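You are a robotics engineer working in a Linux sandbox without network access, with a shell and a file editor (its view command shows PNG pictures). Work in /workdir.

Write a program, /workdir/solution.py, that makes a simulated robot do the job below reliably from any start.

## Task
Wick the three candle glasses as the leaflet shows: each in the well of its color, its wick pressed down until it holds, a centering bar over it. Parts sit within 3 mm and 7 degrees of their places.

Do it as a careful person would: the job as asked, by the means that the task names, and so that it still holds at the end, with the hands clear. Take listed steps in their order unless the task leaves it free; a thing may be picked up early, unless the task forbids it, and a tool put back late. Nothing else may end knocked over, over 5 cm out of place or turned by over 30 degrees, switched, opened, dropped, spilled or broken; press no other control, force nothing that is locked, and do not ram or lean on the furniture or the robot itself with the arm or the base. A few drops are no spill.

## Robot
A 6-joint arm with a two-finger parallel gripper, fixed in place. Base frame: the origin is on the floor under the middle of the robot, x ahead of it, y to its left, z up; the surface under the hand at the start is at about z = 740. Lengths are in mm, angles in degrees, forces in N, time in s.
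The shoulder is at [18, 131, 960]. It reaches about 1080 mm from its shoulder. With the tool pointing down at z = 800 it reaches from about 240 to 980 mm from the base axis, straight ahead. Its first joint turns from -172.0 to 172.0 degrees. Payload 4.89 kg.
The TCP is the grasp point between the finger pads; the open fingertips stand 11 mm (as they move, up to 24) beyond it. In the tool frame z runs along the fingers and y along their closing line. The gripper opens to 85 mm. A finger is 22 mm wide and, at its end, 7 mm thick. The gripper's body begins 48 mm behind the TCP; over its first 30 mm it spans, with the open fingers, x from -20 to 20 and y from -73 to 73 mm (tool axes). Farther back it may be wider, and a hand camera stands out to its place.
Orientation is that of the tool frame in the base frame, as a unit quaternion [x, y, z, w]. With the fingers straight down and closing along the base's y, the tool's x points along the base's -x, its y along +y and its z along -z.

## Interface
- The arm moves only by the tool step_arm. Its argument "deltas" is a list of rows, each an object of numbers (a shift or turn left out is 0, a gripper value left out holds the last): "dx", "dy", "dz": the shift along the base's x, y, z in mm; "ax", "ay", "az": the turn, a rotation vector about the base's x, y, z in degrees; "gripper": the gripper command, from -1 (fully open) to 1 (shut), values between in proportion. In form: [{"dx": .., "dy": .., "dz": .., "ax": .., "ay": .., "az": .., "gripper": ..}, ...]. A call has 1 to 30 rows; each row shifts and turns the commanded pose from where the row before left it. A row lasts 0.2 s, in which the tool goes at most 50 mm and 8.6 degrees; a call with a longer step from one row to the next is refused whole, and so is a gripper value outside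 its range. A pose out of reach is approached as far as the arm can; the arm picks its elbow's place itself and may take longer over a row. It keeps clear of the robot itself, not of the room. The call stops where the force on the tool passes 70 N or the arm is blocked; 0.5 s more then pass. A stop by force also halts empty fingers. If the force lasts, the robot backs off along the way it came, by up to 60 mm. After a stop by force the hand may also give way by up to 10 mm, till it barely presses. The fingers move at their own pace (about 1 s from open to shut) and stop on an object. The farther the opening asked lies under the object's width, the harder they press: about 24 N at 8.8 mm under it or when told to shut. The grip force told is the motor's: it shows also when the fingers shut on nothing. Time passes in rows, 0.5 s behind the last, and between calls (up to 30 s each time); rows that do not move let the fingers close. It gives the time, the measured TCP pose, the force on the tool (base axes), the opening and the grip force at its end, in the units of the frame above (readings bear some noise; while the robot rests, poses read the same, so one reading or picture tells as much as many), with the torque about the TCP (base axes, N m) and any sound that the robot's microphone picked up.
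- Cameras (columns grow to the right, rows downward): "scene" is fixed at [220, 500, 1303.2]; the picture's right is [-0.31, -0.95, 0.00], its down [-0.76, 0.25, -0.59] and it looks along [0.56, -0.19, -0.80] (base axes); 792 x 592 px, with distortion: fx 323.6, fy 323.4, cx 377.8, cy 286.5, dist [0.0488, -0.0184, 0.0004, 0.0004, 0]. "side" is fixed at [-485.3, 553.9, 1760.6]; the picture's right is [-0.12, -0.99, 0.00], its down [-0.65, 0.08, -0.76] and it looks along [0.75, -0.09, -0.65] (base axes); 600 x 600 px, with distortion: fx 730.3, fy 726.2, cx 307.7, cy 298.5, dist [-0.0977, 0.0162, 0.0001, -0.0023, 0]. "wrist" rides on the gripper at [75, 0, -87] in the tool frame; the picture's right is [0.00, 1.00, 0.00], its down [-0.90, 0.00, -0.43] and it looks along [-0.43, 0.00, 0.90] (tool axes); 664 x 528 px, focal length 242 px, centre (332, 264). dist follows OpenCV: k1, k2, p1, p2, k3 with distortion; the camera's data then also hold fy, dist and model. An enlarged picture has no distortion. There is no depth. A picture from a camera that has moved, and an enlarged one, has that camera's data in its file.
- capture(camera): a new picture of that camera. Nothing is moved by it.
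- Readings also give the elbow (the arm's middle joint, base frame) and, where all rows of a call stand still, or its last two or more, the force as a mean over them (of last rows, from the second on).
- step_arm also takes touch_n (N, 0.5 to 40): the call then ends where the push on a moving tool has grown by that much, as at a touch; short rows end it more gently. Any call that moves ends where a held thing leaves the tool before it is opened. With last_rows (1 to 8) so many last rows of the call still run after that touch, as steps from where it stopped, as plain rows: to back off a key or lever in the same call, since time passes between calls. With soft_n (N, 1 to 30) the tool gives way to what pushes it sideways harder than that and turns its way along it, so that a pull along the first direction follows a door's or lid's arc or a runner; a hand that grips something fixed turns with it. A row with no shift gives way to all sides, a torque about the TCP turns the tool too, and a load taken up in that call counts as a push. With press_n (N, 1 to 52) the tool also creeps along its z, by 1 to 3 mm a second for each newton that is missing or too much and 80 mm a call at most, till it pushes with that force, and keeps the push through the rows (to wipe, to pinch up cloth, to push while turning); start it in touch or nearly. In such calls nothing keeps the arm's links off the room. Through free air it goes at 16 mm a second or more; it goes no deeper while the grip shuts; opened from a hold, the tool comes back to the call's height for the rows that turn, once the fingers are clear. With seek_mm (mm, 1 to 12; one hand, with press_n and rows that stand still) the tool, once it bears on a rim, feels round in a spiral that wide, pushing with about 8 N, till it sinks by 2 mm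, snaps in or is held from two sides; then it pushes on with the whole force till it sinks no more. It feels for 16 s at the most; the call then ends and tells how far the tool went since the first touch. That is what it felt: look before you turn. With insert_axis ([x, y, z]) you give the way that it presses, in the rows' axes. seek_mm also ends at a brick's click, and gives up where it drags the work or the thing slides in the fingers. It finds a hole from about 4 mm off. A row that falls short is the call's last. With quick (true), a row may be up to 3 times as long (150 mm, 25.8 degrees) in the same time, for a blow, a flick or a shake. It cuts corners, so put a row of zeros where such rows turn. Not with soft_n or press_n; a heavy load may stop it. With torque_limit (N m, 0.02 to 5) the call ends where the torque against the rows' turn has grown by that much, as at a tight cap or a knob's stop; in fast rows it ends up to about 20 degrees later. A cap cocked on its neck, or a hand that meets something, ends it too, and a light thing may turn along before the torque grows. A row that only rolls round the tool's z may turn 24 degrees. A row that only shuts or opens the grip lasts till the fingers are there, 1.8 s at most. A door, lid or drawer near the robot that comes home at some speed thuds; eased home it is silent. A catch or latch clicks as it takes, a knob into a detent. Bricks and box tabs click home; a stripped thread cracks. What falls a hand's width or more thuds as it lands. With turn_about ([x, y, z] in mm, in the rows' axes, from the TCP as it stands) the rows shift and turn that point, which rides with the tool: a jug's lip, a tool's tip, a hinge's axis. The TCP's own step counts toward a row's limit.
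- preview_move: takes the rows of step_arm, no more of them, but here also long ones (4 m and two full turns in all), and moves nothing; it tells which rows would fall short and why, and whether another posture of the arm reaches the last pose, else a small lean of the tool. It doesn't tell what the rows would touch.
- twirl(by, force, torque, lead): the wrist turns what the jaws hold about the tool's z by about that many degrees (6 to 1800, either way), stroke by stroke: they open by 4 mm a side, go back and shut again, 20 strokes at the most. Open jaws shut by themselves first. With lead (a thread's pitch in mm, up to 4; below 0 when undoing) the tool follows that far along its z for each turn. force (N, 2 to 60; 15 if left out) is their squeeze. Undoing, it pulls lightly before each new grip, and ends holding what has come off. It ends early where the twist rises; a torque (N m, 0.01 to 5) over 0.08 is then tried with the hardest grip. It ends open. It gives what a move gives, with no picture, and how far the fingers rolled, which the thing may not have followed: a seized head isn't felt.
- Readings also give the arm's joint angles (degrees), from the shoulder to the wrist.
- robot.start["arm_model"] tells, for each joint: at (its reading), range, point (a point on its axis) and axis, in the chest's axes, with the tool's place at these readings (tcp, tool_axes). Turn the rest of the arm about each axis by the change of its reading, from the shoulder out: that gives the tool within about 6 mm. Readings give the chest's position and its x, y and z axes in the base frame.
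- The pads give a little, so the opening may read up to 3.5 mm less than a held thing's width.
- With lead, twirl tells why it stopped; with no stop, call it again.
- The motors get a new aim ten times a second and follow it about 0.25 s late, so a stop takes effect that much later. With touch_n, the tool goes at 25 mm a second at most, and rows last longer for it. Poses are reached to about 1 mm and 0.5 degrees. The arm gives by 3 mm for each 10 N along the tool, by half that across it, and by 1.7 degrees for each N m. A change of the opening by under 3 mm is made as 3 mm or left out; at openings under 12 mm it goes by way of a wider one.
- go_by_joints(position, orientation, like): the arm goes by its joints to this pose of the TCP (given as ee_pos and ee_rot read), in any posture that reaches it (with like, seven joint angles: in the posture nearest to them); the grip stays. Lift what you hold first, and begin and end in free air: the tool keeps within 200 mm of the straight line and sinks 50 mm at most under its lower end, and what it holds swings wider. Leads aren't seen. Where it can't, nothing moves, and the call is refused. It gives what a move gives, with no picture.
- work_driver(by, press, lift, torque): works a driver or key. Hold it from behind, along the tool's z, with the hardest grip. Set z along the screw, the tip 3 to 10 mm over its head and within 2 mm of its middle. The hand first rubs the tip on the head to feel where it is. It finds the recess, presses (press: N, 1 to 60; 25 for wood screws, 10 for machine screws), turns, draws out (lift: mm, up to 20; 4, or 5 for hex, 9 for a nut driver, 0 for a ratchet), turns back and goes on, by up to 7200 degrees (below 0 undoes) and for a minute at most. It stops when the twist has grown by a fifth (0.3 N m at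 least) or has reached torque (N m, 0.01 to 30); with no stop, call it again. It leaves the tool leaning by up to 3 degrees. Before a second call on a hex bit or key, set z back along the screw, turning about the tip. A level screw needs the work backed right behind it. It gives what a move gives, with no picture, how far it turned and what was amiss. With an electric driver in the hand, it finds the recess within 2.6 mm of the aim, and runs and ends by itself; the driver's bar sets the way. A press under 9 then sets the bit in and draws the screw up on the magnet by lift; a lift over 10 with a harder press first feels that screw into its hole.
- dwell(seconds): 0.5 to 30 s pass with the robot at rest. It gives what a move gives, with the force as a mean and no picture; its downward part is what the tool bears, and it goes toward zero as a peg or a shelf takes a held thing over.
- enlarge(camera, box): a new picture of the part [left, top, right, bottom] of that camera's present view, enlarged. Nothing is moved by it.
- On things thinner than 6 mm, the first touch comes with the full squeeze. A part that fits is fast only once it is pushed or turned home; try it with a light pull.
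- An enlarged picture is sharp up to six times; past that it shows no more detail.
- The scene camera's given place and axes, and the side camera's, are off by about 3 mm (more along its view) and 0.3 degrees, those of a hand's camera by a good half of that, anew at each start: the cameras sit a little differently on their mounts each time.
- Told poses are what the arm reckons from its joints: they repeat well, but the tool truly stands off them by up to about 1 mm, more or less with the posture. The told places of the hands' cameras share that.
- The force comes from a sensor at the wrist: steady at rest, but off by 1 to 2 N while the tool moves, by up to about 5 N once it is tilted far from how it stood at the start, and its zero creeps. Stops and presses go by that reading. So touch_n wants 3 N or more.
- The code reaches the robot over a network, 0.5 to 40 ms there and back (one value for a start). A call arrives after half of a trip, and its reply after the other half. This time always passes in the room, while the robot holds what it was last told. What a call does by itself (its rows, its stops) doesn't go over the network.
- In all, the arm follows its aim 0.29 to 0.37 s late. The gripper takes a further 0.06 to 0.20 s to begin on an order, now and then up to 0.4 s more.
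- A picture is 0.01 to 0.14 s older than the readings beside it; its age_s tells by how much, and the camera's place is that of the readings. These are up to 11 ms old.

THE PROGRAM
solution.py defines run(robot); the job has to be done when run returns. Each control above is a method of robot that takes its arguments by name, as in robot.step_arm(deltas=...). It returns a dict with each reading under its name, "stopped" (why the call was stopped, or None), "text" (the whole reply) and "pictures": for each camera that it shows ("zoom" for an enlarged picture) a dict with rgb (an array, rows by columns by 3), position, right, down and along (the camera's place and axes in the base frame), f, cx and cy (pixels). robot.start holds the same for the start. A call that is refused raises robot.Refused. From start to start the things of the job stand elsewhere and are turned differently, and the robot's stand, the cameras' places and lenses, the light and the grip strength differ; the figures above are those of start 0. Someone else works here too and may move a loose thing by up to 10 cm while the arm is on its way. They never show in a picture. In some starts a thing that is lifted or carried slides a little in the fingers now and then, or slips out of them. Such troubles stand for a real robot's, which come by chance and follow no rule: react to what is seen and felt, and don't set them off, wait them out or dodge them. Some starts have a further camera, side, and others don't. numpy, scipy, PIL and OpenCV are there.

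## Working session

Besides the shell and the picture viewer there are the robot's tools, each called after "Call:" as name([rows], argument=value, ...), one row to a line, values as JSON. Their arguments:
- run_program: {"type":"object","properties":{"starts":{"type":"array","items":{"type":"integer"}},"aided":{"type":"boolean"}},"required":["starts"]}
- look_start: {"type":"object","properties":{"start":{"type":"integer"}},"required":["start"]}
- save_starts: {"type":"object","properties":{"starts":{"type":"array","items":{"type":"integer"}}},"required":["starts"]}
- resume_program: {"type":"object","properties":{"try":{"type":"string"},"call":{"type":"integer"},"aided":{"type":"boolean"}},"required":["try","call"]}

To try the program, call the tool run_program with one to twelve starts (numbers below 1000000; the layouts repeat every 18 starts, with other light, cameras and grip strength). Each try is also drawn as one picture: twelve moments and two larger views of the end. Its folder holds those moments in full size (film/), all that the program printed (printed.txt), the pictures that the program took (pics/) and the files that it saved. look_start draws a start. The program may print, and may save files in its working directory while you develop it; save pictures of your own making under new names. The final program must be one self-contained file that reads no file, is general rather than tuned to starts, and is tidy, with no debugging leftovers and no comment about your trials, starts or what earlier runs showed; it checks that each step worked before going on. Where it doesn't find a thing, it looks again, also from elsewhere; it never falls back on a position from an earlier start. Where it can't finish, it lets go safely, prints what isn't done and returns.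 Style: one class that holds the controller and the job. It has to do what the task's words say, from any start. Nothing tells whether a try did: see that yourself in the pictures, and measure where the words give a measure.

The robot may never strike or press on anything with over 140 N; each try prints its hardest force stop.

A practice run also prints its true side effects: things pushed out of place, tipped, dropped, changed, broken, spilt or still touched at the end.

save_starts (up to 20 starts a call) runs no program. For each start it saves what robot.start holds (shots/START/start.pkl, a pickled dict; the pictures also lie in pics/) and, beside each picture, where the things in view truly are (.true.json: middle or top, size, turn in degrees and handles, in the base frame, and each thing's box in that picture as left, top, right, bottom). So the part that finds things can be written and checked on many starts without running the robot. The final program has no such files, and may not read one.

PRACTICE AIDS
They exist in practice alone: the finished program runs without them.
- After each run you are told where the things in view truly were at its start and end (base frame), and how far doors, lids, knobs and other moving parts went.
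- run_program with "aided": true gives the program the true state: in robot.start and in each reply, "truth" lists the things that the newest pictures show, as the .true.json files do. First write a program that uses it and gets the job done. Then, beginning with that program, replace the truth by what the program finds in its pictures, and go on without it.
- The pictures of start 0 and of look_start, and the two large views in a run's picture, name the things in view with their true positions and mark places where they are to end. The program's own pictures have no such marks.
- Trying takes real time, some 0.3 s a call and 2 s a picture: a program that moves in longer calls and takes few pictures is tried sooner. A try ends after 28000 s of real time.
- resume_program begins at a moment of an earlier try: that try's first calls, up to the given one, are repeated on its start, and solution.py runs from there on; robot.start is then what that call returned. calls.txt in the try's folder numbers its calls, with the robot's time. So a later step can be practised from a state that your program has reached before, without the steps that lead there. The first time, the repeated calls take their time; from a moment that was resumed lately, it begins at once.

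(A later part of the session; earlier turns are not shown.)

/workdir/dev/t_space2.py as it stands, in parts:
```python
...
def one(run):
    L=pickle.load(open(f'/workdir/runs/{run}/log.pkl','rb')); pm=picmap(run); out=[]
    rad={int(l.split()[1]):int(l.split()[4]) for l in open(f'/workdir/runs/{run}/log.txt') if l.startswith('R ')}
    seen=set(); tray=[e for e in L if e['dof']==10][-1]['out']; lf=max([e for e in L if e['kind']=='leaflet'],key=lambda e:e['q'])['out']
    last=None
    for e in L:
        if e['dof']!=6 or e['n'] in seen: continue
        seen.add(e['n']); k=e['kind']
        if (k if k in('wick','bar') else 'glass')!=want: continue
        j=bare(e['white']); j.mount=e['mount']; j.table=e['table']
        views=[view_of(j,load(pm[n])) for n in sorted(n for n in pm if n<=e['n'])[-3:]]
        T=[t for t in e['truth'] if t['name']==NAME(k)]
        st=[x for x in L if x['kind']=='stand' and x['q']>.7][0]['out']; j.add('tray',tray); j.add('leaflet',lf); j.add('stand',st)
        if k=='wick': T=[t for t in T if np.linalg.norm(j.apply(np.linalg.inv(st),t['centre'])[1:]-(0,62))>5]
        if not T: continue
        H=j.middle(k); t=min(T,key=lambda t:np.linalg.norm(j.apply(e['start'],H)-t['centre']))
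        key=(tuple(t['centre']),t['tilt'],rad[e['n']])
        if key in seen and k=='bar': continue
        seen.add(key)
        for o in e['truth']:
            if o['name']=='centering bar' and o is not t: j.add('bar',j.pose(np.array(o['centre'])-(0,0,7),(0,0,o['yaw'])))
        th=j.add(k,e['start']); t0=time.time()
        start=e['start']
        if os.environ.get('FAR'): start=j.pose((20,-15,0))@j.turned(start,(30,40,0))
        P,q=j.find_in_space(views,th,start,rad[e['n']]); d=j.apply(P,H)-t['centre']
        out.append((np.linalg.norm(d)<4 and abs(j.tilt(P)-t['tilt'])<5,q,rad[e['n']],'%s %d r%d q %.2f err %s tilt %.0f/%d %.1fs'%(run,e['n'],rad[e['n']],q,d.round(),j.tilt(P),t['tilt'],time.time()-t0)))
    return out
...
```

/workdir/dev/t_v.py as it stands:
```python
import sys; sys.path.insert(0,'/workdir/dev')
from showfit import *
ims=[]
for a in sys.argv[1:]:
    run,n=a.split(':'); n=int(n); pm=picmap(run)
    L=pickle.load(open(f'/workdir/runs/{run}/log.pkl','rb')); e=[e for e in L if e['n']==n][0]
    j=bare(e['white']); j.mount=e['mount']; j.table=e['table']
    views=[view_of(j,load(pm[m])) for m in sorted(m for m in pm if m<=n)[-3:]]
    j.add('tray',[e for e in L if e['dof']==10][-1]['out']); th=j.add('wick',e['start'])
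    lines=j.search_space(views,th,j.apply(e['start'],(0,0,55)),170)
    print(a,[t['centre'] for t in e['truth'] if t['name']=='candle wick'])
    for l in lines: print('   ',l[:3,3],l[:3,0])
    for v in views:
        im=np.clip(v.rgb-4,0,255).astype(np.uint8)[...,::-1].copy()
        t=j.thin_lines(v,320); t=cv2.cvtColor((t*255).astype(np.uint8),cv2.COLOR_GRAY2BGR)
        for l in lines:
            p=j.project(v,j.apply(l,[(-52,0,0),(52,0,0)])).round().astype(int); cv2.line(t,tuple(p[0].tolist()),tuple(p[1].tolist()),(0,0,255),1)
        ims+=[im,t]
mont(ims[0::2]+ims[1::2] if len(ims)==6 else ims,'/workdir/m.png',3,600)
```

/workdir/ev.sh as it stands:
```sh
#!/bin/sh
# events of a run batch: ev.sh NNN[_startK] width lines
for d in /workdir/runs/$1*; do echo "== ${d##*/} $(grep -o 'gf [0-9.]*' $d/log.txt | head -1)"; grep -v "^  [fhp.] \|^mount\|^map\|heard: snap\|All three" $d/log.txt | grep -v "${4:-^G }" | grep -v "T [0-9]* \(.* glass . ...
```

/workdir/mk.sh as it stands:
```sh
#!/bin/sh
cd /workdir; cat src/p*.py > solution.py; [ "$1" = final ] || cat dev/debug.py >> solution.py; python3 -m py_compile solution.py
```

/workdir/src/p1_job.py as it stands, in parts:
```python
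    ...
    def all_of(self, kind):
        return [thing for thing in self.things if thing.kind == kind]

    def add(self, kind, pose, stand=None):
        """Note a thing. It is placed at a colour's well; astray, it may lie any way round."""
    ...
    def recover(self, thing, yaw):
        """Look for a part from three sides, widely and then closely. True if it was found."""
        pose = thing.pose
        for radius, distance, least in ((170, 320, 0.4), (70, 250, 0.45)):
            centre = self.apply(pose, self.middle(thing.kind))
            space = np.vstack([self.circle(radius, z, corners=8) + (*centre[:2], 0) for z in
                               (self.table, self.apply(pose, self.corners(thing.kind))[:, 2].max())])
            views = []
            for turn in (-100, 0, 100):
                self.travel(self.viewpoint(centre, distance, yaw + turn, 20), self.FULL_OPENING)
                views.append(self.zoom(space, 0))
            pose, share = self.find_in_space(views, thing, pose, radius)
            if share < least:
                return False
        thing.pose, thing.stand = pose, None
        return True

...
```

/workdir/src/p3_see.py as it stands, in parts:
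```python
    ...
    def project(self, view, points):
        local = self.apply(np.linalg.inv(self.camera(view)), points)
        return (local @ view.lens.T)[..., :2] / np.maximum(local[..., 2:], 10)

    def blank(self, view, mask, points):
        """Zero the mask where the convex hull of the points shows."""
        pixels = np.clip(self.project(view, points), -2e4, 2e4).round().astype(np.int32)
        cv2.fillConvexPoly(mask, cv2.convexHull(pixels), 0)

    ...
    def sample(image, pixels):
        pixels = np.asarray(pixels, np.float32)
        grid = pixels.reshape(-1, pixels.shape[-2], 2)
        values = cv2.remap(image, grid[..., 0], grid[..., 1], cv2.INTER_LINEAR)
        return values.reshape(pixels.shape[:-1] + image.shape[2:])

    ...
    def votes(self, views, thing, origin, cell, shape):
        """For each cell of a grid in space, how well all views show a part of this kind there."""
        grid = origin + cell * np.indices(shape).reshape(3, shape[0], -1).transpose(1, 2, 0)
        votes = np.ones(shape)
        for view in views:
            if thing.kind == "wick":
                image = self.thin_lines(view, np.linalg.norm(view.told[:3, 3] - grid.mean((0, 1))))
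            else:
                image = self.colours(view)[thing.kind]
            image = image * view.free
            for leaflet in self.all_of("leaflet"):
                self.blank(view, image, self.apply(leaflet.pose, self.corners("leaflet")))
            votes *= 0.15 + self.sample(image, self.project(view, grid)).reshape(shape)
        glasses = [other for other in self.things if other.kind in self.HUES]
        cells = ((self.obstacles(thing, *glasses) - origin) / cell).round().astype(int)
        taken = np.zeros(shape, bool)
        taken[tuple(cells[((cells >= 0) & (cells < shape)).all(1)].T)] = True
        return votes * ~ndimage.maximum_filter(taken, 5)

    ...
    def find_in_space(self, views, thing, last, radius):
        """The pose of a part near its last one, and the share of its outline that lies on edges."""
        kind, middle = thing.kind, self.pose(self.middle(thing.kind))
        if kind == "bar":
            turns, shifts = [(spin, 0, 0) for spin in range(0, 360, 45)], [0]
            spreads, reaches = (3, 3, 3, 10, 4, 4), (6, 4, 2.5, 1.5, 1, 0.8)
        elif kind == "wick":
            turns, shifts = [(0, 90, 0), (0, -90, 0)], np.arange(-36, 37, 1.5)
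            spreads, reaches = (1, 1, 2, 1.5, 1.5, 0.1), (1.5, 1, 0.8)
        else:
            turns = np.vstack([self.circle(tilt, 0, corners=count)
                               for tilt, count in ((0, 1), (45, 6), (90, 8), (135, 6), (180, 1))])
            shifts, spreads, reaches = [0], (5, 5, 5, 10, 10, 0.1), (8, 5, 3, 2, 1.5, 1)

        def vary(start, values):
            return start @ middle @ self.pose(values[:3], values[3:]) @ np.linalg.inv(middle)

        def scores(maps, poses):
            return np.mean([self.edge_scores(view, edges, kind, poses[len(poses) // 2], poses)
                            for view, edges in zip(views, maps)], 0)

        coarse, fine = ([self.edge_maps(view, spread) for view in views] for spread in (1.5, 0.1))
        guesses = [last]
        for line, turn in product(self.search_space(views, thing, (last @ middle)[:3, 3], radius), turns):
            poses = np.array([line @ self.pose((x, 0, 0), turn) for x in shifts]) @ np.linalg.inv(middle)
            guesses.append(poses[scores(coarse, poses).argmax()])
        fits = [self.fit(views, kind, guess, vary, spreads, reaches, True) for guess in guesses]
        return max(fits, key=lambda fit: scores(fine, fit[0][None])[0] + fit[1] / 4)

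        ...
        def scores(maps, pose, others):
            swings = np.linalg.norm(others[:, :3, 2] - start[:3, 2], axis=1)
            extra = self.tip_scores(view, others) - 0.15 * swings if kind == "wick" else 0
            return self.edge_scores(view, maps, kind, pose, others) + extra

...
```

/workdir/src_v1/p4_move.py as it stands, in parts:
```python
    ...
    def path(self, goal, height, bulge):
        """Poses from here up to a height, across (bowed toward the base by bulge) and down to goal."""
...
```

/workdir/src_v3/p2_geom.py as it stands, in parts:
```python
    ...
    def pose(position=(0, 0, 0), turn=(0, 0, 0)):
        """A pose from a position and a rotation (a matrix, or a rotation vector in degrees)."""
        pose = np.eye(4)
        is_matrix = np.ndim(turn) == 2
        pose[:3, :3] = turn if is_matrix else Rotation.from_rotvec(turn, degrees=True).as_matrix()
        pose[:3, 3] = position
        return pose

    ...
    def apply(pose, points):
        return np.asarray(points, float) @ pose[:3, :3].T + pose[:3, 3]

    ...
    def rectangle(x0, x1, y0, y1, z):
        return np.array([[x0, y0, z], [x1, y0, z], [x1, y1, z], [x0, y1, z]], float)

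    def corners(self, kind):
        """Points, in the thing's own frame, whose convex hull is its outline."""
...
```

View /workdir/m.png

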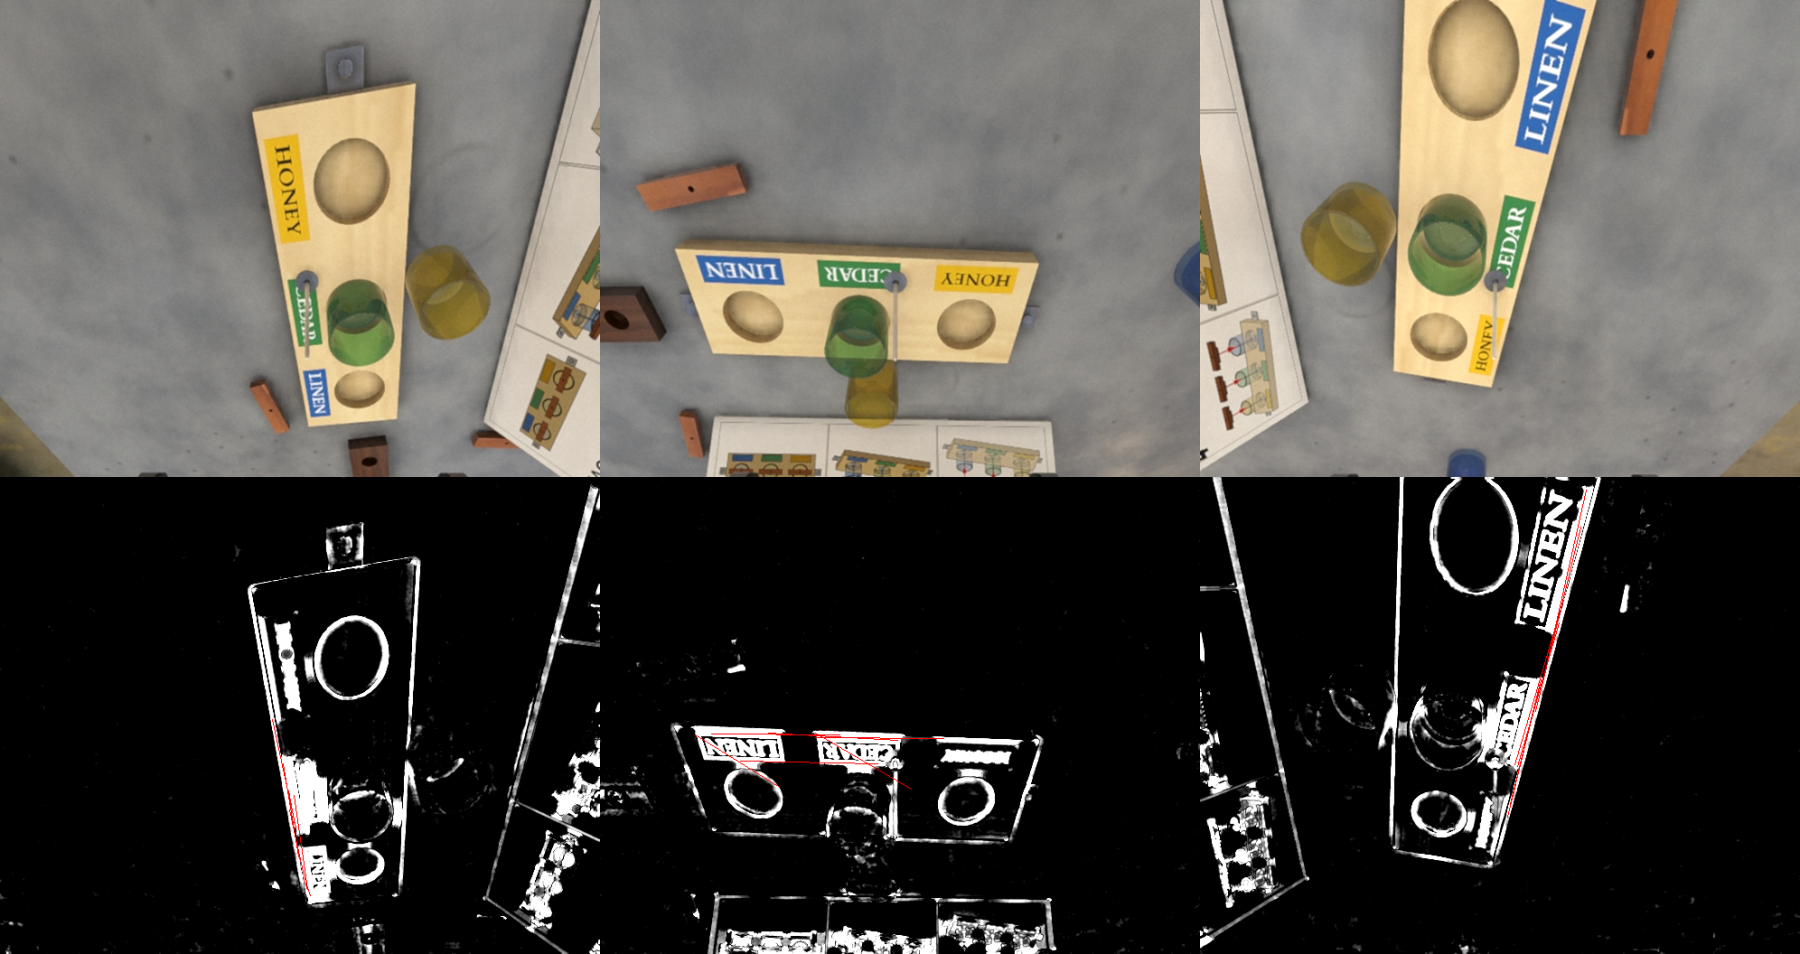

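```bash
cd /workdir && python3 - <<'E'
p='src/p3_see.py'; s=open(p).read()
s=s.replace("""            image = image * view.free
            for leaflet in self.all_of("leaflet"):
                self.blank(view, image, self.apply(leaflet.pose, self.corners("leaflet")))
            votes *= 0.15 + self.sample(image, self.project(view, grid)).reshape(shape)
""","""            plain = view.free.copy()
            for points in printed:
                self.blank(view, plain, points)
            image = 0.15 + image * (0.2 + 0.8 * plain)
            votes *= np.maximum(self.sample(image, self.project(view, grid)), 0.15).reshape(shape)
""").replace("image = 0.15 + image * (0.2 + 0.8 * plain)\n            votes *= np.maximum(self.sample(image, self.project(view, grid)), 0.15).reshape(shape)","image = image * (0.2 * view.free + 0.8 * plain)\n            votes *= 0.15 + self.sample(image, self.project(view, grid)).reshape(shape)")
s=s.replace("""        votes = np.ones(shape)
""","""        left, right, front, _, top = self.TRAY
        printed = [self.apply(self.tray.pose, self.rectangle(left, right, front - 4, self.LABEL[3], top))]
        printed += [self.apply(sheet.pose, self.corners("leaflet")) for sheet in self.all_of("leaflet")]
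        votes = np.ones(shape)
""")
s=s.replace("""        guesses = [last]
        for line, turn in""","""        nearby = np.array([self.pose(shift) @ last
                           for shift in np.mgrid[-24:25:2, -24:25:2, 0:25:3].reshape(3, -1).T])
        guesses = [last, nearby[scores(coarse, nearby).argmax()]]
        for line, turn in""")
open(p,'w').write(s)
s=open('dev/t_space2.py').read().replace("j.add('tray',tray)","j.tray=j.add('tray',tray)"); open('dev/t_space2.py','w').write(s)
s=open('dev/t_v.py').read().replace("j.add('tray',","j.tray=j.add('tray',"); open('dev/t_v.py','w').write(s)
E
python3 dev/t_space2.py wick '019_*' '020_*';FAR=1 python3 dev/t_space2.py wick '019_*' '020_*'; python3 dev/t_space2.py glass '020_*'; rm -f m.png; python3 dev/t_v.py 020_start13:192
```

```text
wick 170 ok 30 of 31 q min/med 0.59 0.71
wick 70 ok 22 of 22 q min/med 0.69 0.77
   020_start13 192 r170 q 0.58 err [-9. -8.  0.] tilt 90/89 2.1s
019_start13 114 r170 q 0.69 err [-1. -0. -1.] tilt 95/94 2.4s
wick 170 ok 21 of 31 q min/med 0.58 0.74
wick 70 ok 21 of 22 q min/med 0.69 0.77
   019_start13 219 r70 q 0.58 err [-12.  -3.  -4.] tilt 73/106 2.0s
   020_start13 192 r170 q 0.58 err [-9. -8.  0.] tilt 90/89 2.2s
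   020_start2 261 r170 q 0.27 err [ 33. -26. -25.] tilt 51/0 2.2s
   020_start2 274 r170 q 0.29 err [ 33. -26. -28.] tilt 52/0 2.2s
   020_start2 287 r170 q 0.28 err [ 33. -25. -25.] tilt 50/0 2.0s
   020_start2 300 r170 q 0.32 err [ 19. 100. -54.] tilt 89/0 2.0s
   020_start2 313 r170 q 0.30 err [ 19. 100. -54.] tilt 90/0 2.0s
   020_start2 326 r170 q 0.29 err [ 33. -25. -27.] tilt 51/0 2.1s
   020_start2 339 r170 q 0.27 err [ 33. -25. -24.] tilt 50/0 2.0s
   020_start2 352 r170 q 0.29 err [ 31. -26. -26.] tilt 50/0 2.0s
   020_start2 365 r170 q 0.28 err [ 34. -27. -28.] tilt 54/0 2.1s
019_start13 114 r170 q 0.70 err [-1. -0. -1.] tilt 95/94 2.3s
glass 170 ok 11 of 11 q min/med 0.35 0.43
glass 70 ok 9 of 9 q min/med 0.53 0.59
020_start13 53 r170 q 0.37 err [-0.  0. -1.] tilt 1/0 4.1s
020_start13:192 [[661.0, 455.0, 750.0], [799.0, 181.0, 801.0], [851.0, 151.0, 801.0]]
    [662.19 456.84 749.24] [0.72 0.69 0.  ]
    [706.02 511.11 807.53] [-0.55  0.    0.83]
    [701.92 557.03 784.99] [-0.48 -0.04  0.88]
    [718.88 525.29 777.62] [ 0.   -0.72  0.69]
    [687.83 536.61 805.32] [-0.5  -0.04  0.86]
    [688.34 481.74 753.4 ] [-0.71 -0.69 -0.11]
```

View /workdir/m.png

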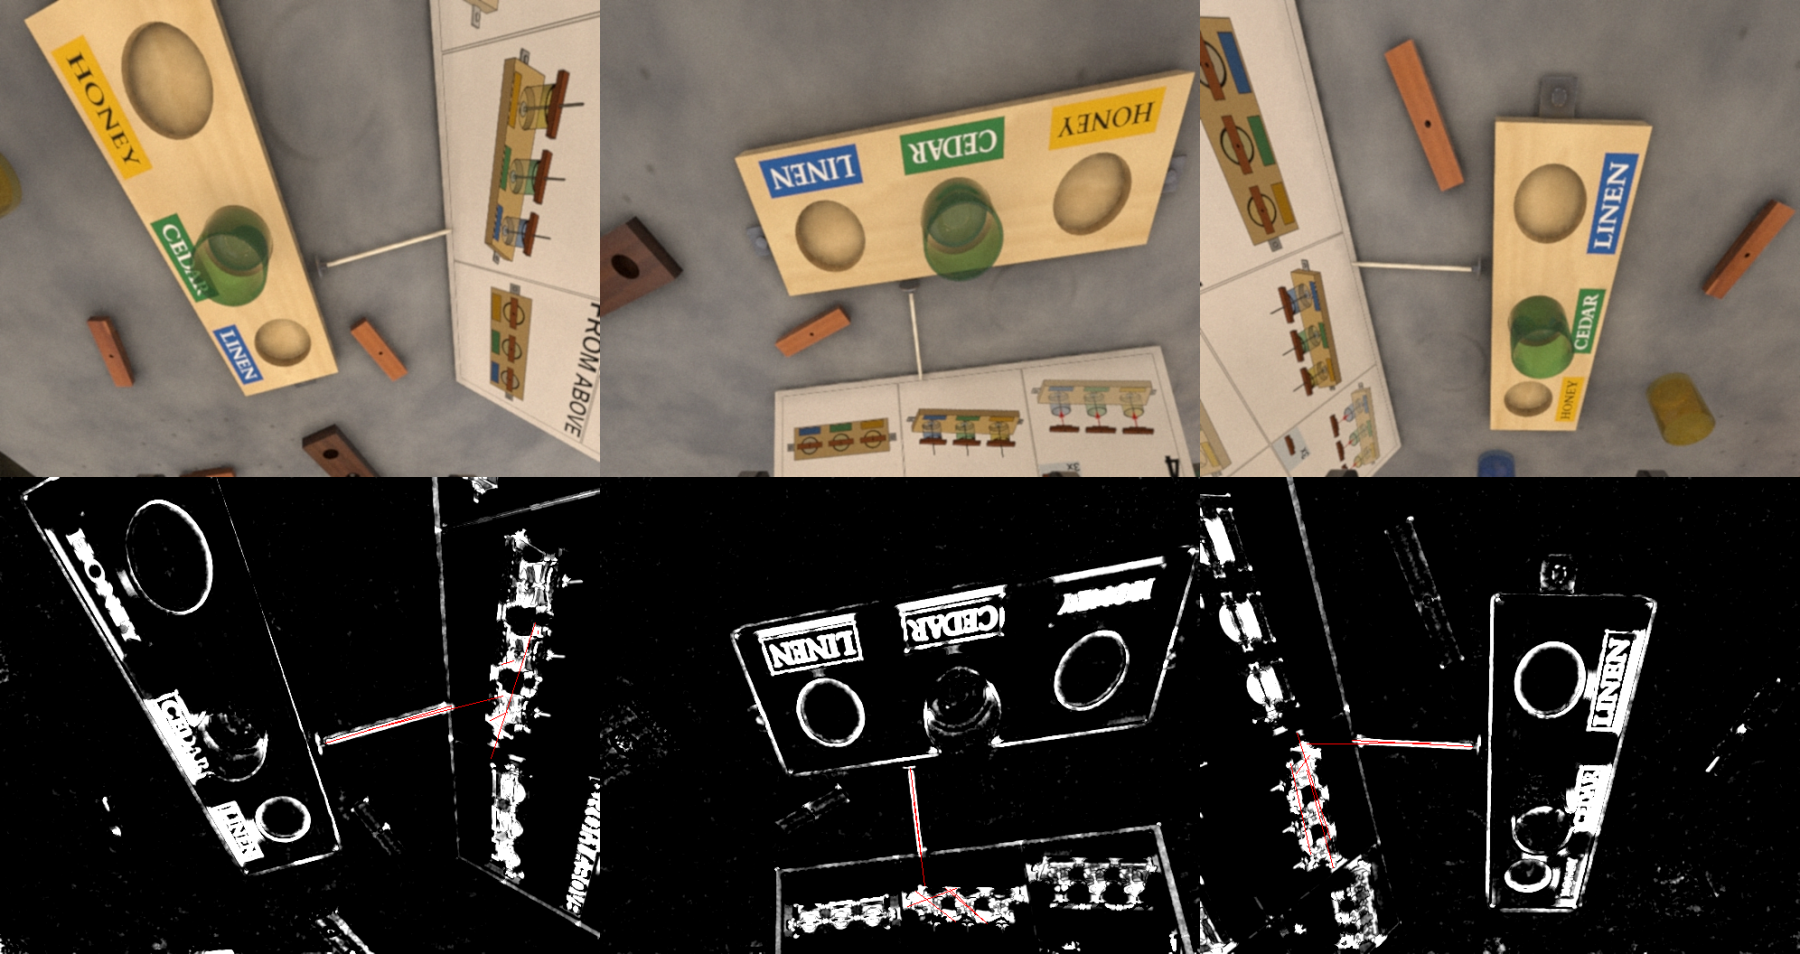

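```bash
cd /workdir && sed -i 's/((170, 320, 0.4), (70, 250, 0.45))/((170, 320, 0.3), (70, 250, 0.48))/' src/p1_job.py && ./mk.sh && cat > chk.py <<'E'
import sys,glob,re,os
for d in sorted(glob.glob(f'/workdir/runs/{sys.argv[1]}*'),key=lambda d:int(d.split('start')[-1])):
    print(os.path.basename(d), os.listdir(d) if len(sys.argv)>2 else '')
E
python3 chk.py 016_start8 x
```

```text
016_start8 ['log.txt', 'film', 'calls.txt', 'solution.py', 'printed.txt', 'pics', 'log.pkl', 'film.png']
```

Call:
run_program(starts=[100,101,102,103,104,105,106,107,108,109,110,111], aided=true)

```text
start 100: the program ran to its end; ended at 841 s after 458 calls; force stops 0; side effects: none; picture: runs/021_start100/film.png
truly, at the start (base frame, mm): yellow candle glass middle [516.0, 832.0, 773.0], turned 137.0 degrees; green candle glass middle [372.0, 505.0, 773.0], turned -164.0 degrees; blue candle glass middle [322.0, 806.0, 773.0], turned -110.0 degrees; centering bar middle [489.0, 535.0, 747.0], turned 31.0 degrees; centering bar middle [566.0, 438.0, 747.0], turned -114.0 degrees; centering bar middle [653.0, 350.0, 747.0], turned -35.0 degrees; candle wick middle [714.0, 465.0, 801.0], turned -55.0 degrees; candle wick middle [748.0, 415.0, 801.0], turned -55.0 degrees; candle wick middle [783.0, 366.0, 801.0], turned -55.0 degrees; wick stand middle [748.0, 415.0, 749.0], turned -55.0 degrees
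truly, at the end (base frame, mm): yellow candle glass middle [481.0, 764.0, 781.0], turned 121.0 degrees; green candle glass middle [552.0, 693.0, 781.0], turned 165.0 degrees; blue candle glass middle [623.0, 622.0, 781.0], turned -90.0 degrees; centering bar middle [480.0, 764.0, 817.0], turned -45.0 degrees; centering bar middle [551.0, 693.0, 817.0], turned -45.0 degrees; centering bar middle [623.0, 623.0, 817.0], turned -45.0 degrees; candle wick middle [481.0, 764.0, 810.0], turned -16.0 degrees; candle wick middle [552.0, 693.0, 810.0], turned -22.0 degrees; candle wick middle [623.0, 622.0, 810.0], turned -34.0 degrees; wicking leaflet middle [713.0, 873.0, 873.0], turned -42.0 degrees; wick stand middle [748.0, 415.0, 749.0], turned -55.0 degrees
cpu 141 All three glasses are wicked.

start 101: the program ran to its end; ended at 736 s after 430 calls; force stops 0; side effects: none; picture: runs/021_start101/film.png
truly, at the start (base frame, mm): yellow candle glass middle [503.0, 698.0, 773.0], turned -12.0 degrees; green candle glass middle [211.0, 918.0, 773.0], turned 88.0 degrees; blue candle glass middle [292.0, 786.0, 773.0], turned 119.0 degrees; centering bar middle [670.0, 382.0, 747.0], turned -125.0 degrees; centering bar middle [302.0, 510.0, 747.0], turned -151.0 degrees; centering bar middle [494.0, 454.0, 747.0], turned 48.0 degrees; candle wick middle [681.0, 550.0, 801.0], turned -45.0 degrees; candle wick middle [723.0, 507.0, 801.0], turned -45.0 degrees; candle wick middle [765.0, 465.0, 801.0], turned -45.0 degrees
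truly, at the end (base frame, mm): yellow candle glass middle [410.0, 693.0, 781.0], turned -2.0 degrees; green candle glass middle [481.0, 622.0, 781.0], turned 92.0 degrees; blue candle glass middle [552.0, 551.0, 781.0], turned 111.0 degrees; centering bar middle [551.0, 552.0, 817.0], turned 134.0 degrees; centering bar middle [481.0, 623.0, 817.0], turned 136.0 degrees; centering bar middle [411.0, 692.0, 817.0], turned 134.0 degrees; candle wick middle [410.0, 693.0, 810.0], turned -22.0 degrees; candle wick middle [481.0, 622.0, 810.0], turned -24.0 degrees; candle wick middle [552.0, 551.0, 810.0], turned -35.0 degrees; wicking leaflet middle [733.0, 726.0, 873.0], turned -40.0 degrees; wick stand middle [723.0, 507.0, 749.0], turned -45.0 degrees
cpu 135 All three glasses are wicked.

start 102: the program ran to its end; ended at 757 s after 432 calls; force stops 0; side effects: none; picture: runs/021_start102/film.png
truly, at the start (base frame, mm): yellow candle glass middle [419.0, 690.0, 773.0], turned -63.0 degrees; green candle glass middle [298.0, 458.0, 773.0], turned 157.0 degrees; blue candle glass middle [427.0, 322.0, 773.0], turned 78.0 degrees; centering bar middle [643.0, 441.0, 747.0], turned -130.0 degrees; centering bar middle [514.0, 201.0, 747.0], turned -127.0 degrees; centering bar middle [723.0, 364.0, 747.0], turned -150.0 degrees; candle wick middle [716.0, 225.0, 801.0], turned -65.0 degrees; candle wick middle [741.0, 171.0, 801.0], turned -65.0 degrees; candle wick middle [766.0, 116.0, 801.0], turned -65.0 degrees; wicking leaflet middle [716.0, 620.0, 873.0], turned -48.0 degrees
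truly, at the end (base frame, mm): yellow candle glass middle [446.0, 517.0, 781.0], turned -69.0 degrees; green candle glass middle [516.0, 446.0, 781.0], turned 146.0 degrees; blue candle glass middle [587.0, 375.0, 781.0], turned 60.0 degrees; centering bar middle [446.0, 517.0, 817.0], turned -45.0 degrees; centering bar middle [587.0, 375.0, 817.0], turned 135.0 degrees; centering bar middle [516.0, 446.0, 817.0], turned 135.0 degrees; candle wick middle [446.0, 517.0, 810.0], turned -29.0 degrees; candle wick middle [516.0, 446.0, 810.0], turned -39.0 degrees; candle wick middle [587.0, 375.0, 810.0], turned -45.0 degrees; wicking leaflet middle [716.0, 620.0, 873.0], turned -48.0 degrees; wick stand middle [741.0, 171.0, 749.0], turned -65.0 degrees
cpu 126 All three glasses are wicked.

start 103: the program ran to its end; ended at 800 s after 457 calls; force stops 0; side effects: none; picture: runs/021_start103/film.png
truly, at the start (base frame, mm): yellow candle glass middle [363.0, 363.0, 773.0], turned 145.0 degrees; green candle glass middle [224.0, 557.0, 773.0], turned -165.0 degrees; blue candle glass middle [406.0, 602.0, 773.0], turned 171.0 degrees; centering bar middle [474.0, 243.0, 747.0], turned -63.0 degrees; centering bar middle [718.0, 369.0, 747.0], turned -24.0 degrees; centering bar middle [622.0, 78.0, 747.0], turned 40.0 degrees; candle wick middle [748.0, 211.0, 801.0], turned -30.0 degrees; candle wick middle [800.0, 181.0, 801.0], turned -30.0 degrees; candle wick middle [851.0, 151.0, 801.0], turned -30.0 degrees; wick stand middle [800.0, 181.0, 749.0], turned -30.0 degrees
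truly, at the end (base frame, mm): yellow candle glass middle [481.0, 480.0, 781.0], turned 151.0 degrees; green candle glass middle [552.0, 410.0, 781.0], turned 146.0 degrees; blue candle glass middle [622.0, 340.0, 781.0], turned 134.0 degrees; centering bar middle [551.0, 410.0, 817.0], turned -45.0 degrees; centering bar middle [481.0, 481.0, 817.0], turned -46.0 degrees; centering bar middle [622.0, 339.0, 817.0], turned -45.0 degrees; candle wick middle [481.0, 480.0, 810.0], turned 7.0 degrees; candle wick middle [552.0, 410.0, 810.0], turned 2.0 degrees; candle wick middle [622.0, 340.0, 810.0], turned -4.0 degrees; wicking leaflet middle [739.0, 588.0, 873.0], turned -45.0 degrees; wick stand middle [800.0, 181.0, 749.0], turned -30.0 degrees
cpu 139 All three glasses are wicked.

start 104: the program ran to its end; ended at 945 s after 503 calls; force stops 0; side effects: none; picture: runs/021_start104/film.png
truly, at the start (base frame, mm): yellow candle glass middle [265.0, 511.0, 773.0], turned -169.0 degrees; green candle glass middle [515.0, 616.0, 773.0], turned 174.0 degrees; blue candle glass middle [425.0, 718.0, 773.0], turned -98.0 degrees; centering bar middle [597.0, 331.0, 747.0], turned 120.0 degrees; centering bar middle [613.0, 120.0, 747.0], turned -36.0 degrees; centering bar middle [524.0, 401.0, 747.0], turned 138.0 degrees; candle wick middle [735.0, 455.0, 801.0], turned -62.0 degrees; candle wick middle [763.0, 402.0, 801.0], turned -62.0 degrees; candle wick middle [791.0, 348.0, 801.0], turned -62.0 degrees
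truly, at the end (base frame, mm): yellow candle glass middle [410.0, 622.0, 781.0], turned -164.0 degrees; green candle glass middle [481.0, 552.0, 781.0], turned 149.0 degrees; blue candle glass middle [552.0, 481.0, 781.0], turned -124.0 degrees; centering bar middle [481.0, 552.0, 817.0], turned 134.0 degrees; centering bar middle [551.0, 481.0, 817.0], turned -45.0 degrees; centering bar middle [410.0, 623.0, 817.0], turned 135.0 degrees; candle wick middle [410.0, 622.0, 810.0], turned -45.0 degrees; candle wick middle [481.0, 552.0, 810.0], turned -31.0 degrees; candle wick middle [552.0, 481.0, 810.0], turned -41.0 degrees; wicking leaflet middle [668.0, 734.0, 873.0], turned -46.0 degrees; wick stand middle [763.0, 402.0, 749.0], turned -62.0 degrees
cpu 179 All three glasses are wicked.

start 105: the program ran to its end; ended at 44 s after 22 calls; force stops 0; side effects: none; picture: runs/021_start105/film.png
truly, at the start (base frame, mm): yellow candle glass middle [384.0, 359.0, 773.0], turned -143.0 degrees; green candle glass middle [309.0, 580.0, 773.0], turned 26.0 degrees; blue candle glass middle [458.0, 610.0, 773.0], turned -81.0 degrees; centering bar middle [722.0, -7.0, 747.0], turned 47.0 degrees; centering bar middle [556.0, 184.0, 747.0], turned -144.0 degrees; centering bar middle [805.0, 158.0, 747.0], turned -122.0 degrees; candle wick middle [734.0, 389.0, 801.0], turned -54.0 degrees; candle wick middle [769.0, 340.0, 801.0], turned -54.0 degrees; candle wick middle [804.0, 292.0, 801.0], turned -54.0 degrees
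truly, at the end (base frame, mm): yellow candle glass middle [384.0, 359.0, 773.0], turned -143.0 degrees; green candle glass middle [309.0, 580.0, 773.0], turned 26.0 degrees; blue candle glass middle [458.0, 610.0, 773.0], turned -81.0 degrees; centering bar middle [722.0, -7.0, 747.0], turned 47.0 degrees; centering bar middle [556.0, 184.0, 747.0], turned -144.0 degrees; centering bar middle [805.0, 158.0, 747.0], turned -122.0 degrees; candle wick middle [734.0, 389.0, 801.0], turned -54.0 degrees; candle wick middle [769.0, 340.0, 801.0], turned -54.0 degrees; candle wick middle [804.0, 292.0, 801.0], turned -54.0 degrees; wick stand middle [769.0, 340.0, 749.0], turned -54.0 degrees; wicking leaflet middle [689.0, 637.0, 873.0], turned -45.0 degrees
cpu 10 Not done: yellow glass, green glass, blue glass, yellow wick, green wick, blue wick, yellow bar, green bar, blue bar.

start 106: the program ran to its end; ended at 776 s after 436 calls; force stops 0; side effects: none; picture: runs/021_start106/film.png
truly, at the start (base frame, mm): yellow candle glass middle [474.0, 641.0, 773.0], turned 34.0 degrees; green candle glass middle [566.0, 800.0, 773.0], turned 105.0 degrees; blue candle glass middle [435.0, 730.0, 773.0], turned 69.0 degrees; centering bar middle [661.0, 450.0, 747.0], turned -20.0 degrees; centering bar middle [607.0, 347.0, 747.0], turned 69.0 degrees; centering bar middle [741.0, 262.0, 747.0], turned -147.0 degrees; candle wick middle [814.0, 434.0, 801.0], turned -54.0 degrees; candle wick middle [849.0, 385.0, 801.0], turned -54.0 degrees; candle wick middle [884.0, 337.0, 801.0], turned -54.0 degrees
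truly, at the end (base frame, mm): yellow candle glass middle [586.0, 657.0, 781.0], turned 19.0 degrees; green candle glass middle [658.0, 587.0, 781.0], turned 111.0 degrees; blue candle glass middle [728.0, 516.0, 781.0], turned 49.0 degrees; centering bar middle [586.0, 657.0, 817.0], turned -45.0 degrees; centering bar middle [657.0, 587.0, 817.0], turned 136.0 degrees; centering bar middle [728.0, 517.0, 817.0], turned 135.0 degrees; candle wick middle [586.0, 657.0, 810.0], turned -28.0 degrees; candle wick middle [658.0, 587.0, 810.0], turned -34.0 degrees; candle wick middle [728.0, 516.0, 810.0], turned -44.0 degrees; wicking leaflet middle [891.0, 668.0, 873.0], turned -33.0 degrees; wick stand middle [849.0, 385.0, 749.0], turned -54.0 degrees
cpu 130 All three glasses are wicked.

start 107: the program ran to its end; ended at 752 s after 450 calls; force stops 0; side effects: none; picture: runs/021_start107/film.png
truly, at the start (base frame, mm): yellow candle glass middle [472.0, 748.0, 773.0], turned 41.0 degrees; green candle glass middle [300.0, 745.0, 773.0], turned -149.0 degrees; blue candle glass middle [672.0, 500.0, 773.0], turned -103.0 degrees; centering bar middle [753.0, 400.0, 747.0], turned -42.0 degrees; centering bar middle [405.0, 384.0, 747.0], turned -126.0 degrees; centering bar middle [637.0, 262.0, 747.0], turned 7.0 degrees; candle wick middle [761.0, 274.0, 801.0], turned -29.0 degrees; candle wick middle [814.0, 245.0, 801.0], turned -29.0 degrees; candle wick middle [866.0, 216.0, 801.0], turned -29.0 degrees
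truly, at the end (base frame, mm): yellow candle glass middle [516.0, 516.0, 781.0], turned 37.0 degrees; green candle glass middle [587.0, 446.0, 781.0], turned 161.0 degrees; blue candle glass middle [658.0, 375.0, 781.0], turned -148.0 degrees; centering bar middle [516.0, 516.0, 817.0], turned -45.0 degrees; centering bar middle [657.0, 375.0, 817.0], turned 135.0 degrees; centering bar middle [586.0, 446.0, 817.0], turned -45.0 degrees; candle wick middle [516.0, 516.0, 810.0], turned 7.0 degrees; candle wick middle [587.0, 446.0, 810.0], turned 0.0 degrees; candle wick middle [658.0, 375.0, 810.0], turned -4.0 degrees; wicking leaflet middle [780.0, 623.0, 873.0], turned -44.0 degrees; wick stand middle [814.0, 245.0, 749.0], turned -29.0 degrees
cpu 138 All three glasses are wicked.

start 108: the program ran to its end; ended at 718 s after 424 calls; force stops 0; side effects: none; picture: runs/021_start108/film.png
truly, at the start (base frame, mm): yellow candle glass middle [329.0, 716.0, 773.0], turned 140.0 degrees; green candle glass middle [611.0, 672.0, 773.0], turned -148.0 degrees; blue candle glass middle [546.0, 777.0, 773.0], turned -178.0 degrees; centering bar middle [421.0, 625.0, 747.0], turned -30.0 degrees; centering bar middle [531.0, 289.0, 747.0], turned -51.0 degrees; centering bar middle [927.0, 460.0, 747.0], turned -167.0 degrees; candle wick middle [777.0, 408.0, 801.0], turned -73.0 degrees; candle wick middle [795.0, 351.0, 801.0], turned -73.0 degrees; candle wick middle [813.0, 294.0, 801.0], turned -73.0 degrees; wick stand middle [795.0, 351.0, 749.0], turned -73.0 degrees
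truly, at the end (base frame, mm): yellow candle glass middle [516.0, 658.0, 781.0], turned 150.0 degrees; green candle glass middle [587.0, 587.0, 781.0], turned -151.0 degrees; blue candle glass middle [657.0, 516.0, 781.0], turned 138.0 degrees; centering bar middle [516.0, 658.0, 817.0], turned -45.0 degrees; centering bar middle [587.0, 587.0, 817.0], turned -46.0 degrees; centering bar middle [657.0, 517.0, 817.0], turned 135.0 degrees; candle wick middle [516.0, 658.0, 810.0], turned -40.0 degrees; candle wick middle [587.0, 587.0, 810.0], turned -54.0 degrees; candle wick middle [657.0, 516.0, 810.0], turned -42.0 degrees; wicking leaflet middle [793.0, 770.0, 873.0], turned -46.0 degrees; wick stand middle [795.0, 351.0, 749.0], turned -73.0 degrees
cpu 123 All three glasses are wicked.

start 109: the program ran to its end; ended at 22 s after 9 calls; force stops 0; side effects: none; picture: runs/021_start109/film.png
truly, at the start (base frame, mm): yellow candle glass middle [337.0, 737.0, 773.0], turned -48.0 degrees; green candle glass middle [401.0, 848.0, 773.0], turned -152.0 degrees; blue candle glass middle [581.0, 634.0, 773.0], turned 145.0 degrees; centering bar middle [604.0, 287.0, 747.0], turned 135.0 degrees; centering bar middle [453.0, 479.0, 747.0], turned 109.0 degrees; centering bar middle [726.0, 513.0, 747.0], turned 150.0 degrees; candle wick middle [775.0, 382.0, 801.0], turned -45.0 degrees; candle wick middle [817.0, 340.0, 801.0], turned -45.0 degrees; candle wick middle [860.0, 298.0, 801.0], turned -45.0 degrees
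truly, at the end (base frame, mm): yellow candle glass middle [337.0, 737.0, 773.0], turned -48.0 degrees; green candle glass middle [401.0, 848.0, 773.0], turned -152.0 degrees; blue candle glass middle [581.0, 634.0, 773.0], turned 145.0 degrees; centering bar middle [604.0, 287.0, 747.0], turned 135.0 degrees; centering bar middle [453.0, 479.0, 747.0], turned 109.0 degrees; centering bar middle [726.0, 513.0, 747.0], turned 150.0 degrees; candle wick middle [775.0, 382.0, 801.0], turned -45.0 degrees; candle wick middle [817.0, 340.0, 801.0], turned -45.0 degrees; candle wick middle [860.0, 298.0, 801.0], turned -45.0 degrees
cpu 5 Not done: yellow glass, green glass, blue glass, yellow wick, green wick, blue wick, yellow bar, green bar, blue bar.

start 110: the program ran to its end; ended at 1148 s after 650 calls; force stops 0; side effects: none; picture: runs/021_start110/film.png
truly, at the start (base frame, mm): yellow candle glass middle [666.0, 612.0, 773.0], turned 122.0 degrees; green candle glass middle [418.0, 626.0, 773.0], turned -93.0 degrees; blue candle glass middle [363.0, 726.0, 773.0], turned 92.0 degrees; centering bar middle [637.0, 389.0, 747.0], turned -33.0 degrees; centering bar middle [796.0, 150.0, 747.0], turned -119.0 degrees; centering bar middle [910.0, 525.0, 747.0], turned 35.0 degrees; candle wick middle [794.0, 394.0, 801.0], turned -42.0 degrees; candle wick middle [839.0, 354.0, 801.0], turned -42.0 degrees; candle wick middle [883.0, 314.0, 801.0], turned -42.0 degrees
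truly, at the end (base frame, mm): yellow candle glass middle [552.0, 622.0, 781.0], turned 113.0 degrees; green candle glass middle [623.0, 552.0, 781.0], turned -87.0 degrees; blue candle glass middle [693.0, 481.0, 781.0], turned 38.0 degrees; centering bar middle [551.0, 623.0, 817.0], turned -44.0 degrees; centering bar middle [694.0, 482.0, 817.0], turned 136.0 degrees; centering bar middle [622.0, 552.0, 817.0], turned -45.0 degrees; candle wick middle [552.0, 622.0, 810.0], turned -24.0 degrees; candle wick middle [623.0, 552.0, 810.0], turned -31.0 degrees; candle wick middle [693.0, 481.0, 810.0], turned -30.0 degrees; wick stand middle [839.0, 354.0, 749.0], turned -42.0 degrees; wicking leaflet middle [777.0, 742.0, 873.0], turned -44.0 degrees
cpu 181 All three glasses are wicked.

start 111: the program ran to its end; ended at 734 s after 440 calls; force stops 0; side effects: none; picture: runs/021_start111/film.png
truly, at the start (base frame, mm): yellow candle glass middle [403.0, 639.0, 773.0], turned 138.0 degrees; green candle glass middle [372.0, 448.0, 773.0], turned 134.0 degrees; blue candle glass middle [262.0, 613.0, 773.0], turned -3.0 degrees; centering bar middle [475.0, 328.0, 747.0], turned 16.0 degrees; centering bar middle [404.0, 203.0, 747.0], turned 29.0 degrees; centering bar middle [633.0, 153.0, 747.0], turned 141.0 degrees; candle wick middle [639.0, 267.0, 801.0], turned -32.0 degrees; candle wick middle [691.0, 236.0, 801.0], turned -32.0 degrees; candle wick middle [742.0, 204.0, 801.0], turned -32.0 degrees; wick stand middle [691.0, 236.0, 749.0], turned -32.0 degrees
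truly, at the end (base frame, mm): yellow candle glass middle [446.0, 516.0, 781.0], turned 126.0 degrees; green candle glass middle [516.0, 445.0, 781.0], turned 91.0 degrees; blue candle glass middle [587.0, 375.0, 781.0], turned -64.0 degrees; centering bar middle [446.0, 516.0, 817.0], turned -46.0 degrees; centering bar middle [516.0, 446.0, 817.0], turned -45.0 degrees; centering bar middle [586.0, 375.0, 817.0], turned 135.0 degrees; candle wick middle [446.0, 516.0, 810.0], turned 18.0 degrees; candle wick middle [516.0, 445.0, 810.0], turned 6.0 degrees; candle wick middle [587.0, 375.0, 810.0], turned -14.0 degrees; wicking leaflet middle [712.0, 526.0, 873.0], turned -49.0 degrees; wick stand middle [691.0, 236.0, 749.0], turned -32.0 degrees
cpu 132 All three glasses are wicked.
```

```bash
cd /workdir && ./ev.sh 021 150 14 "^G \|^R.* r 170"; cat runs/021_start105/log.txt runs/021_start109/log.txt | cut -c1-200; ls runs/021_start10[59]/pics
```

```text
== 021_start100 gf 42.3
green bar: the fingers met something
    T 354 centering bar [608.0, 470.0, 747.0] tilt 0 yaw -113.0
R 367 bar r 70 q 0.98 mid [608.9 469.6 747.3] tilt 0 est-true [ 0.9 -0.4  0.3] tilt 0 yaw -113.0
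== 021_start101 gf 27.5
== 021_start102 gf 32.2
== 021_start103 gf 29.2
== 021_start104 gf 42.0
    T 26 yellow glass [185.0, 508.0, 773.0] tilt 0 yaw -169.0
yellow glass: it is not where it was
    T 97 green glass [484.0, 552.0, 784.0] tilt 9 yaw 145.0
green glass: it does not show in its place
R 114 green r 70 q 0.56 mid [483.8 552.7 784.6] tilt 171 est-true [-0.2  0.7  0.6] tilt 9 yaw 145.0
green glass: it cannot be reached
R 130 green r 70 q 0.59 mid [484.  552.6 783.6] tilt 8 est-true [ 0.   0.6 -0.4] tilt 9 yaw 145.0
== 021_start105 
Stopped: the tray could not be measured.
Not done: yellow glass, green glass, blue glass, yellow wick, green wick, blue wick, yellow bar, green bar, blue bar.
== 021_start106 gf 38.6
  SLID 316 bar t 564 q 0.84 at [535. 495. 766.] moved [-0.2  0.1 -2.2] 2.6 deg est-true [ 0.   0.7 -2.9] tilt 2 yaw -29.0 w 18.0 gf 39.3
== 021_start107 gf 29.6
== 021_start108 gf 28.4
== 021_start109 
  ! 8 ['out of reach, approached as far as the arm can: row 11 (row 11: the ar'] [-59.7, 466.3, 1179.4] 85.2 [0.8, 0.9, 0.5]
Stopped: the arm was stopped on its way.
Not done: yellow glass, green glass, blue glass, yellow wick, green wick, blue wick, yellow bar, green bar, blue bar.
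== 021_start110 gf 29.4
    T 61 green glass [457.0, 546.0, 773.0] tilt 0 yaw -92.0
green glass: it is not where it was
  SLID 77 green t 136 q 0.76 at [460. 548. 740.] moved [  1.8   1.8 -28.8] 4.9 deg est-true [ 1.   1.5 -1.7] tilt 5 yaw -85.0 w 53.6 gf 29.7
  SLID 184 wick t 313 q 0.68 at [772. 547. 755.] moved [  4.    1.6 -12.3] 1.9 deg est-true [  1.9   1.1 -13.4] tilt 0 yaw -37.0 w 2.9 gf 25.8
  SLID 198 wick t 340 q 0.78 at [611. 626. 827.] moved [-0.3 -0.3  3.4] 1.0 deg est-true [-1.  -0.3 -7.4] tilt 2 yaw -27.0 w 2.9 gf 25.8
  SLID 242 wick t 404 q 0.96 at [550. 621. 848.] moved [-1.  -0.5 27. ] 1.0 deg est-true [-3.1 -2.3 -4.7] tilt 6 yaw -25.0 w 2.9 gf 25.4
  SLID 292 wick t 485 q 0.76 at [554. 623. 808.] moved [  3.9   3.3 -12.6] 8.0 deg est-true [ -6.5  -4.8 -14.2] tilt 6 yaw -25.0 w 2.9 gf 25.9
  SLID 296 wick t 493 q 0.82 at [552. 622. 828.] moved [-1.  -0.5  6.1] 0.8 deg est-true [-8.9 -8.4 -5.7] tilt 14 yaw -26.0 w 2.9 gf 25.5
  SLID 319 wick t 534 q 0.87 at [555. 624. 778.] moved [-0.2  0.1  3.4] 1.0 deg est-true [-10.   -8.7  -3.3] tilt 15 yaw -26.0 w 2.9 gf 25.5
yellow wick: it does not go home
    T 352 wick [382.0, 461.0, 796.0] tilt 0 yaw -26.0
R 365 wick r 70 q 0.67 mid [383.3 461.7 794.3] tilt 1 est-true [ 1.3  0.7 -1.7] tilt 0 yaw -26.0
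  SLID 514 bar t 898 q 0.96 at [639. 390. 762.] moved [ 0.2  0.1 -6.3] 0.5 deg est-true [ 0.5 -0.3 -1.8] tilt 2 yaw -33.0 w 18.1 gf 31.1
== 021_start111 gf 36.1
  SLID 41 yellow t 85 q 0.90 at [405. 639. 739.] moved [  1.3   0.7 -31.3] 0.0 deg est-true [ 1.5 -0.1 -1.3] tilt 0 yaw 140.0 w 53.2 gf 36.1
    T 68 green glass [273.0, 455.0, 774.0] tilt 3 yaw 138.0
green glass: it is not where it was
    T 72 green glass [271.0, 455.0, 773.0] tilt 0 yaw 138.0
  SLID 405 bar t 676 q 0.92 at [622. 212. 765.] moved [ 0.1  0.1 -4.4] 0.1 deg est-true [ 0.7  0.1 -0.9] tilt 0 yaw 140.0 w 18.0 gf 37.0
  f 21 tray 10 q 0.59 [587.1 375.3 739.9] moved [ 0.7 -0.3 -0.1] 
Stopped: the tray could not be measured.
Not done: yellow glass, green glass, blue glass, yellow wick, green wick, blue wick, yellow bar, green bar, blue bar.
  ! 8 ['out of reach, approached as far as the arm can: row 11 (row 11: the ar'] [-59.7, 466.3, 1179.4] 85.2 [0.8, 0.9, 0.5]
Stopped: the arm was stopped on its way.
Not done: yellow glass, green glass, blue glass, yellow wick, green wick, blue wick, yellow bar, green bar, blue bar.
runs/021_start105/pics:
000_scene.json
000_scene.png
000_side.json
000_side.png
000_wrist.json
000_wrist.png
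003_wrist.json
003_wrist.png
006_wrist.json
006_wrist.png
008_wrist.json
008_wrist.png
011_wrist.json
011_wrist.png
014_zoom.json
014_zoom.png
017_zoom.json
017_zoom.png
018_wrist.json
018_wrist.png
020_zoom.json
020_zoom.png
023_zoom.json
023_zoom.png
024_wrist.json
024_wrist.png
027_zoom.json
027_zoom.png

runs/021_start109/pics:
000_scene.json
000_scene.png
000_side.json
000_side.png
000_wrist.json
000_wrist.png
004_wrist.json
004_wrist.png
006_wrist.json
006_wrist.png
009_wrist.json
009_wrist.png
```

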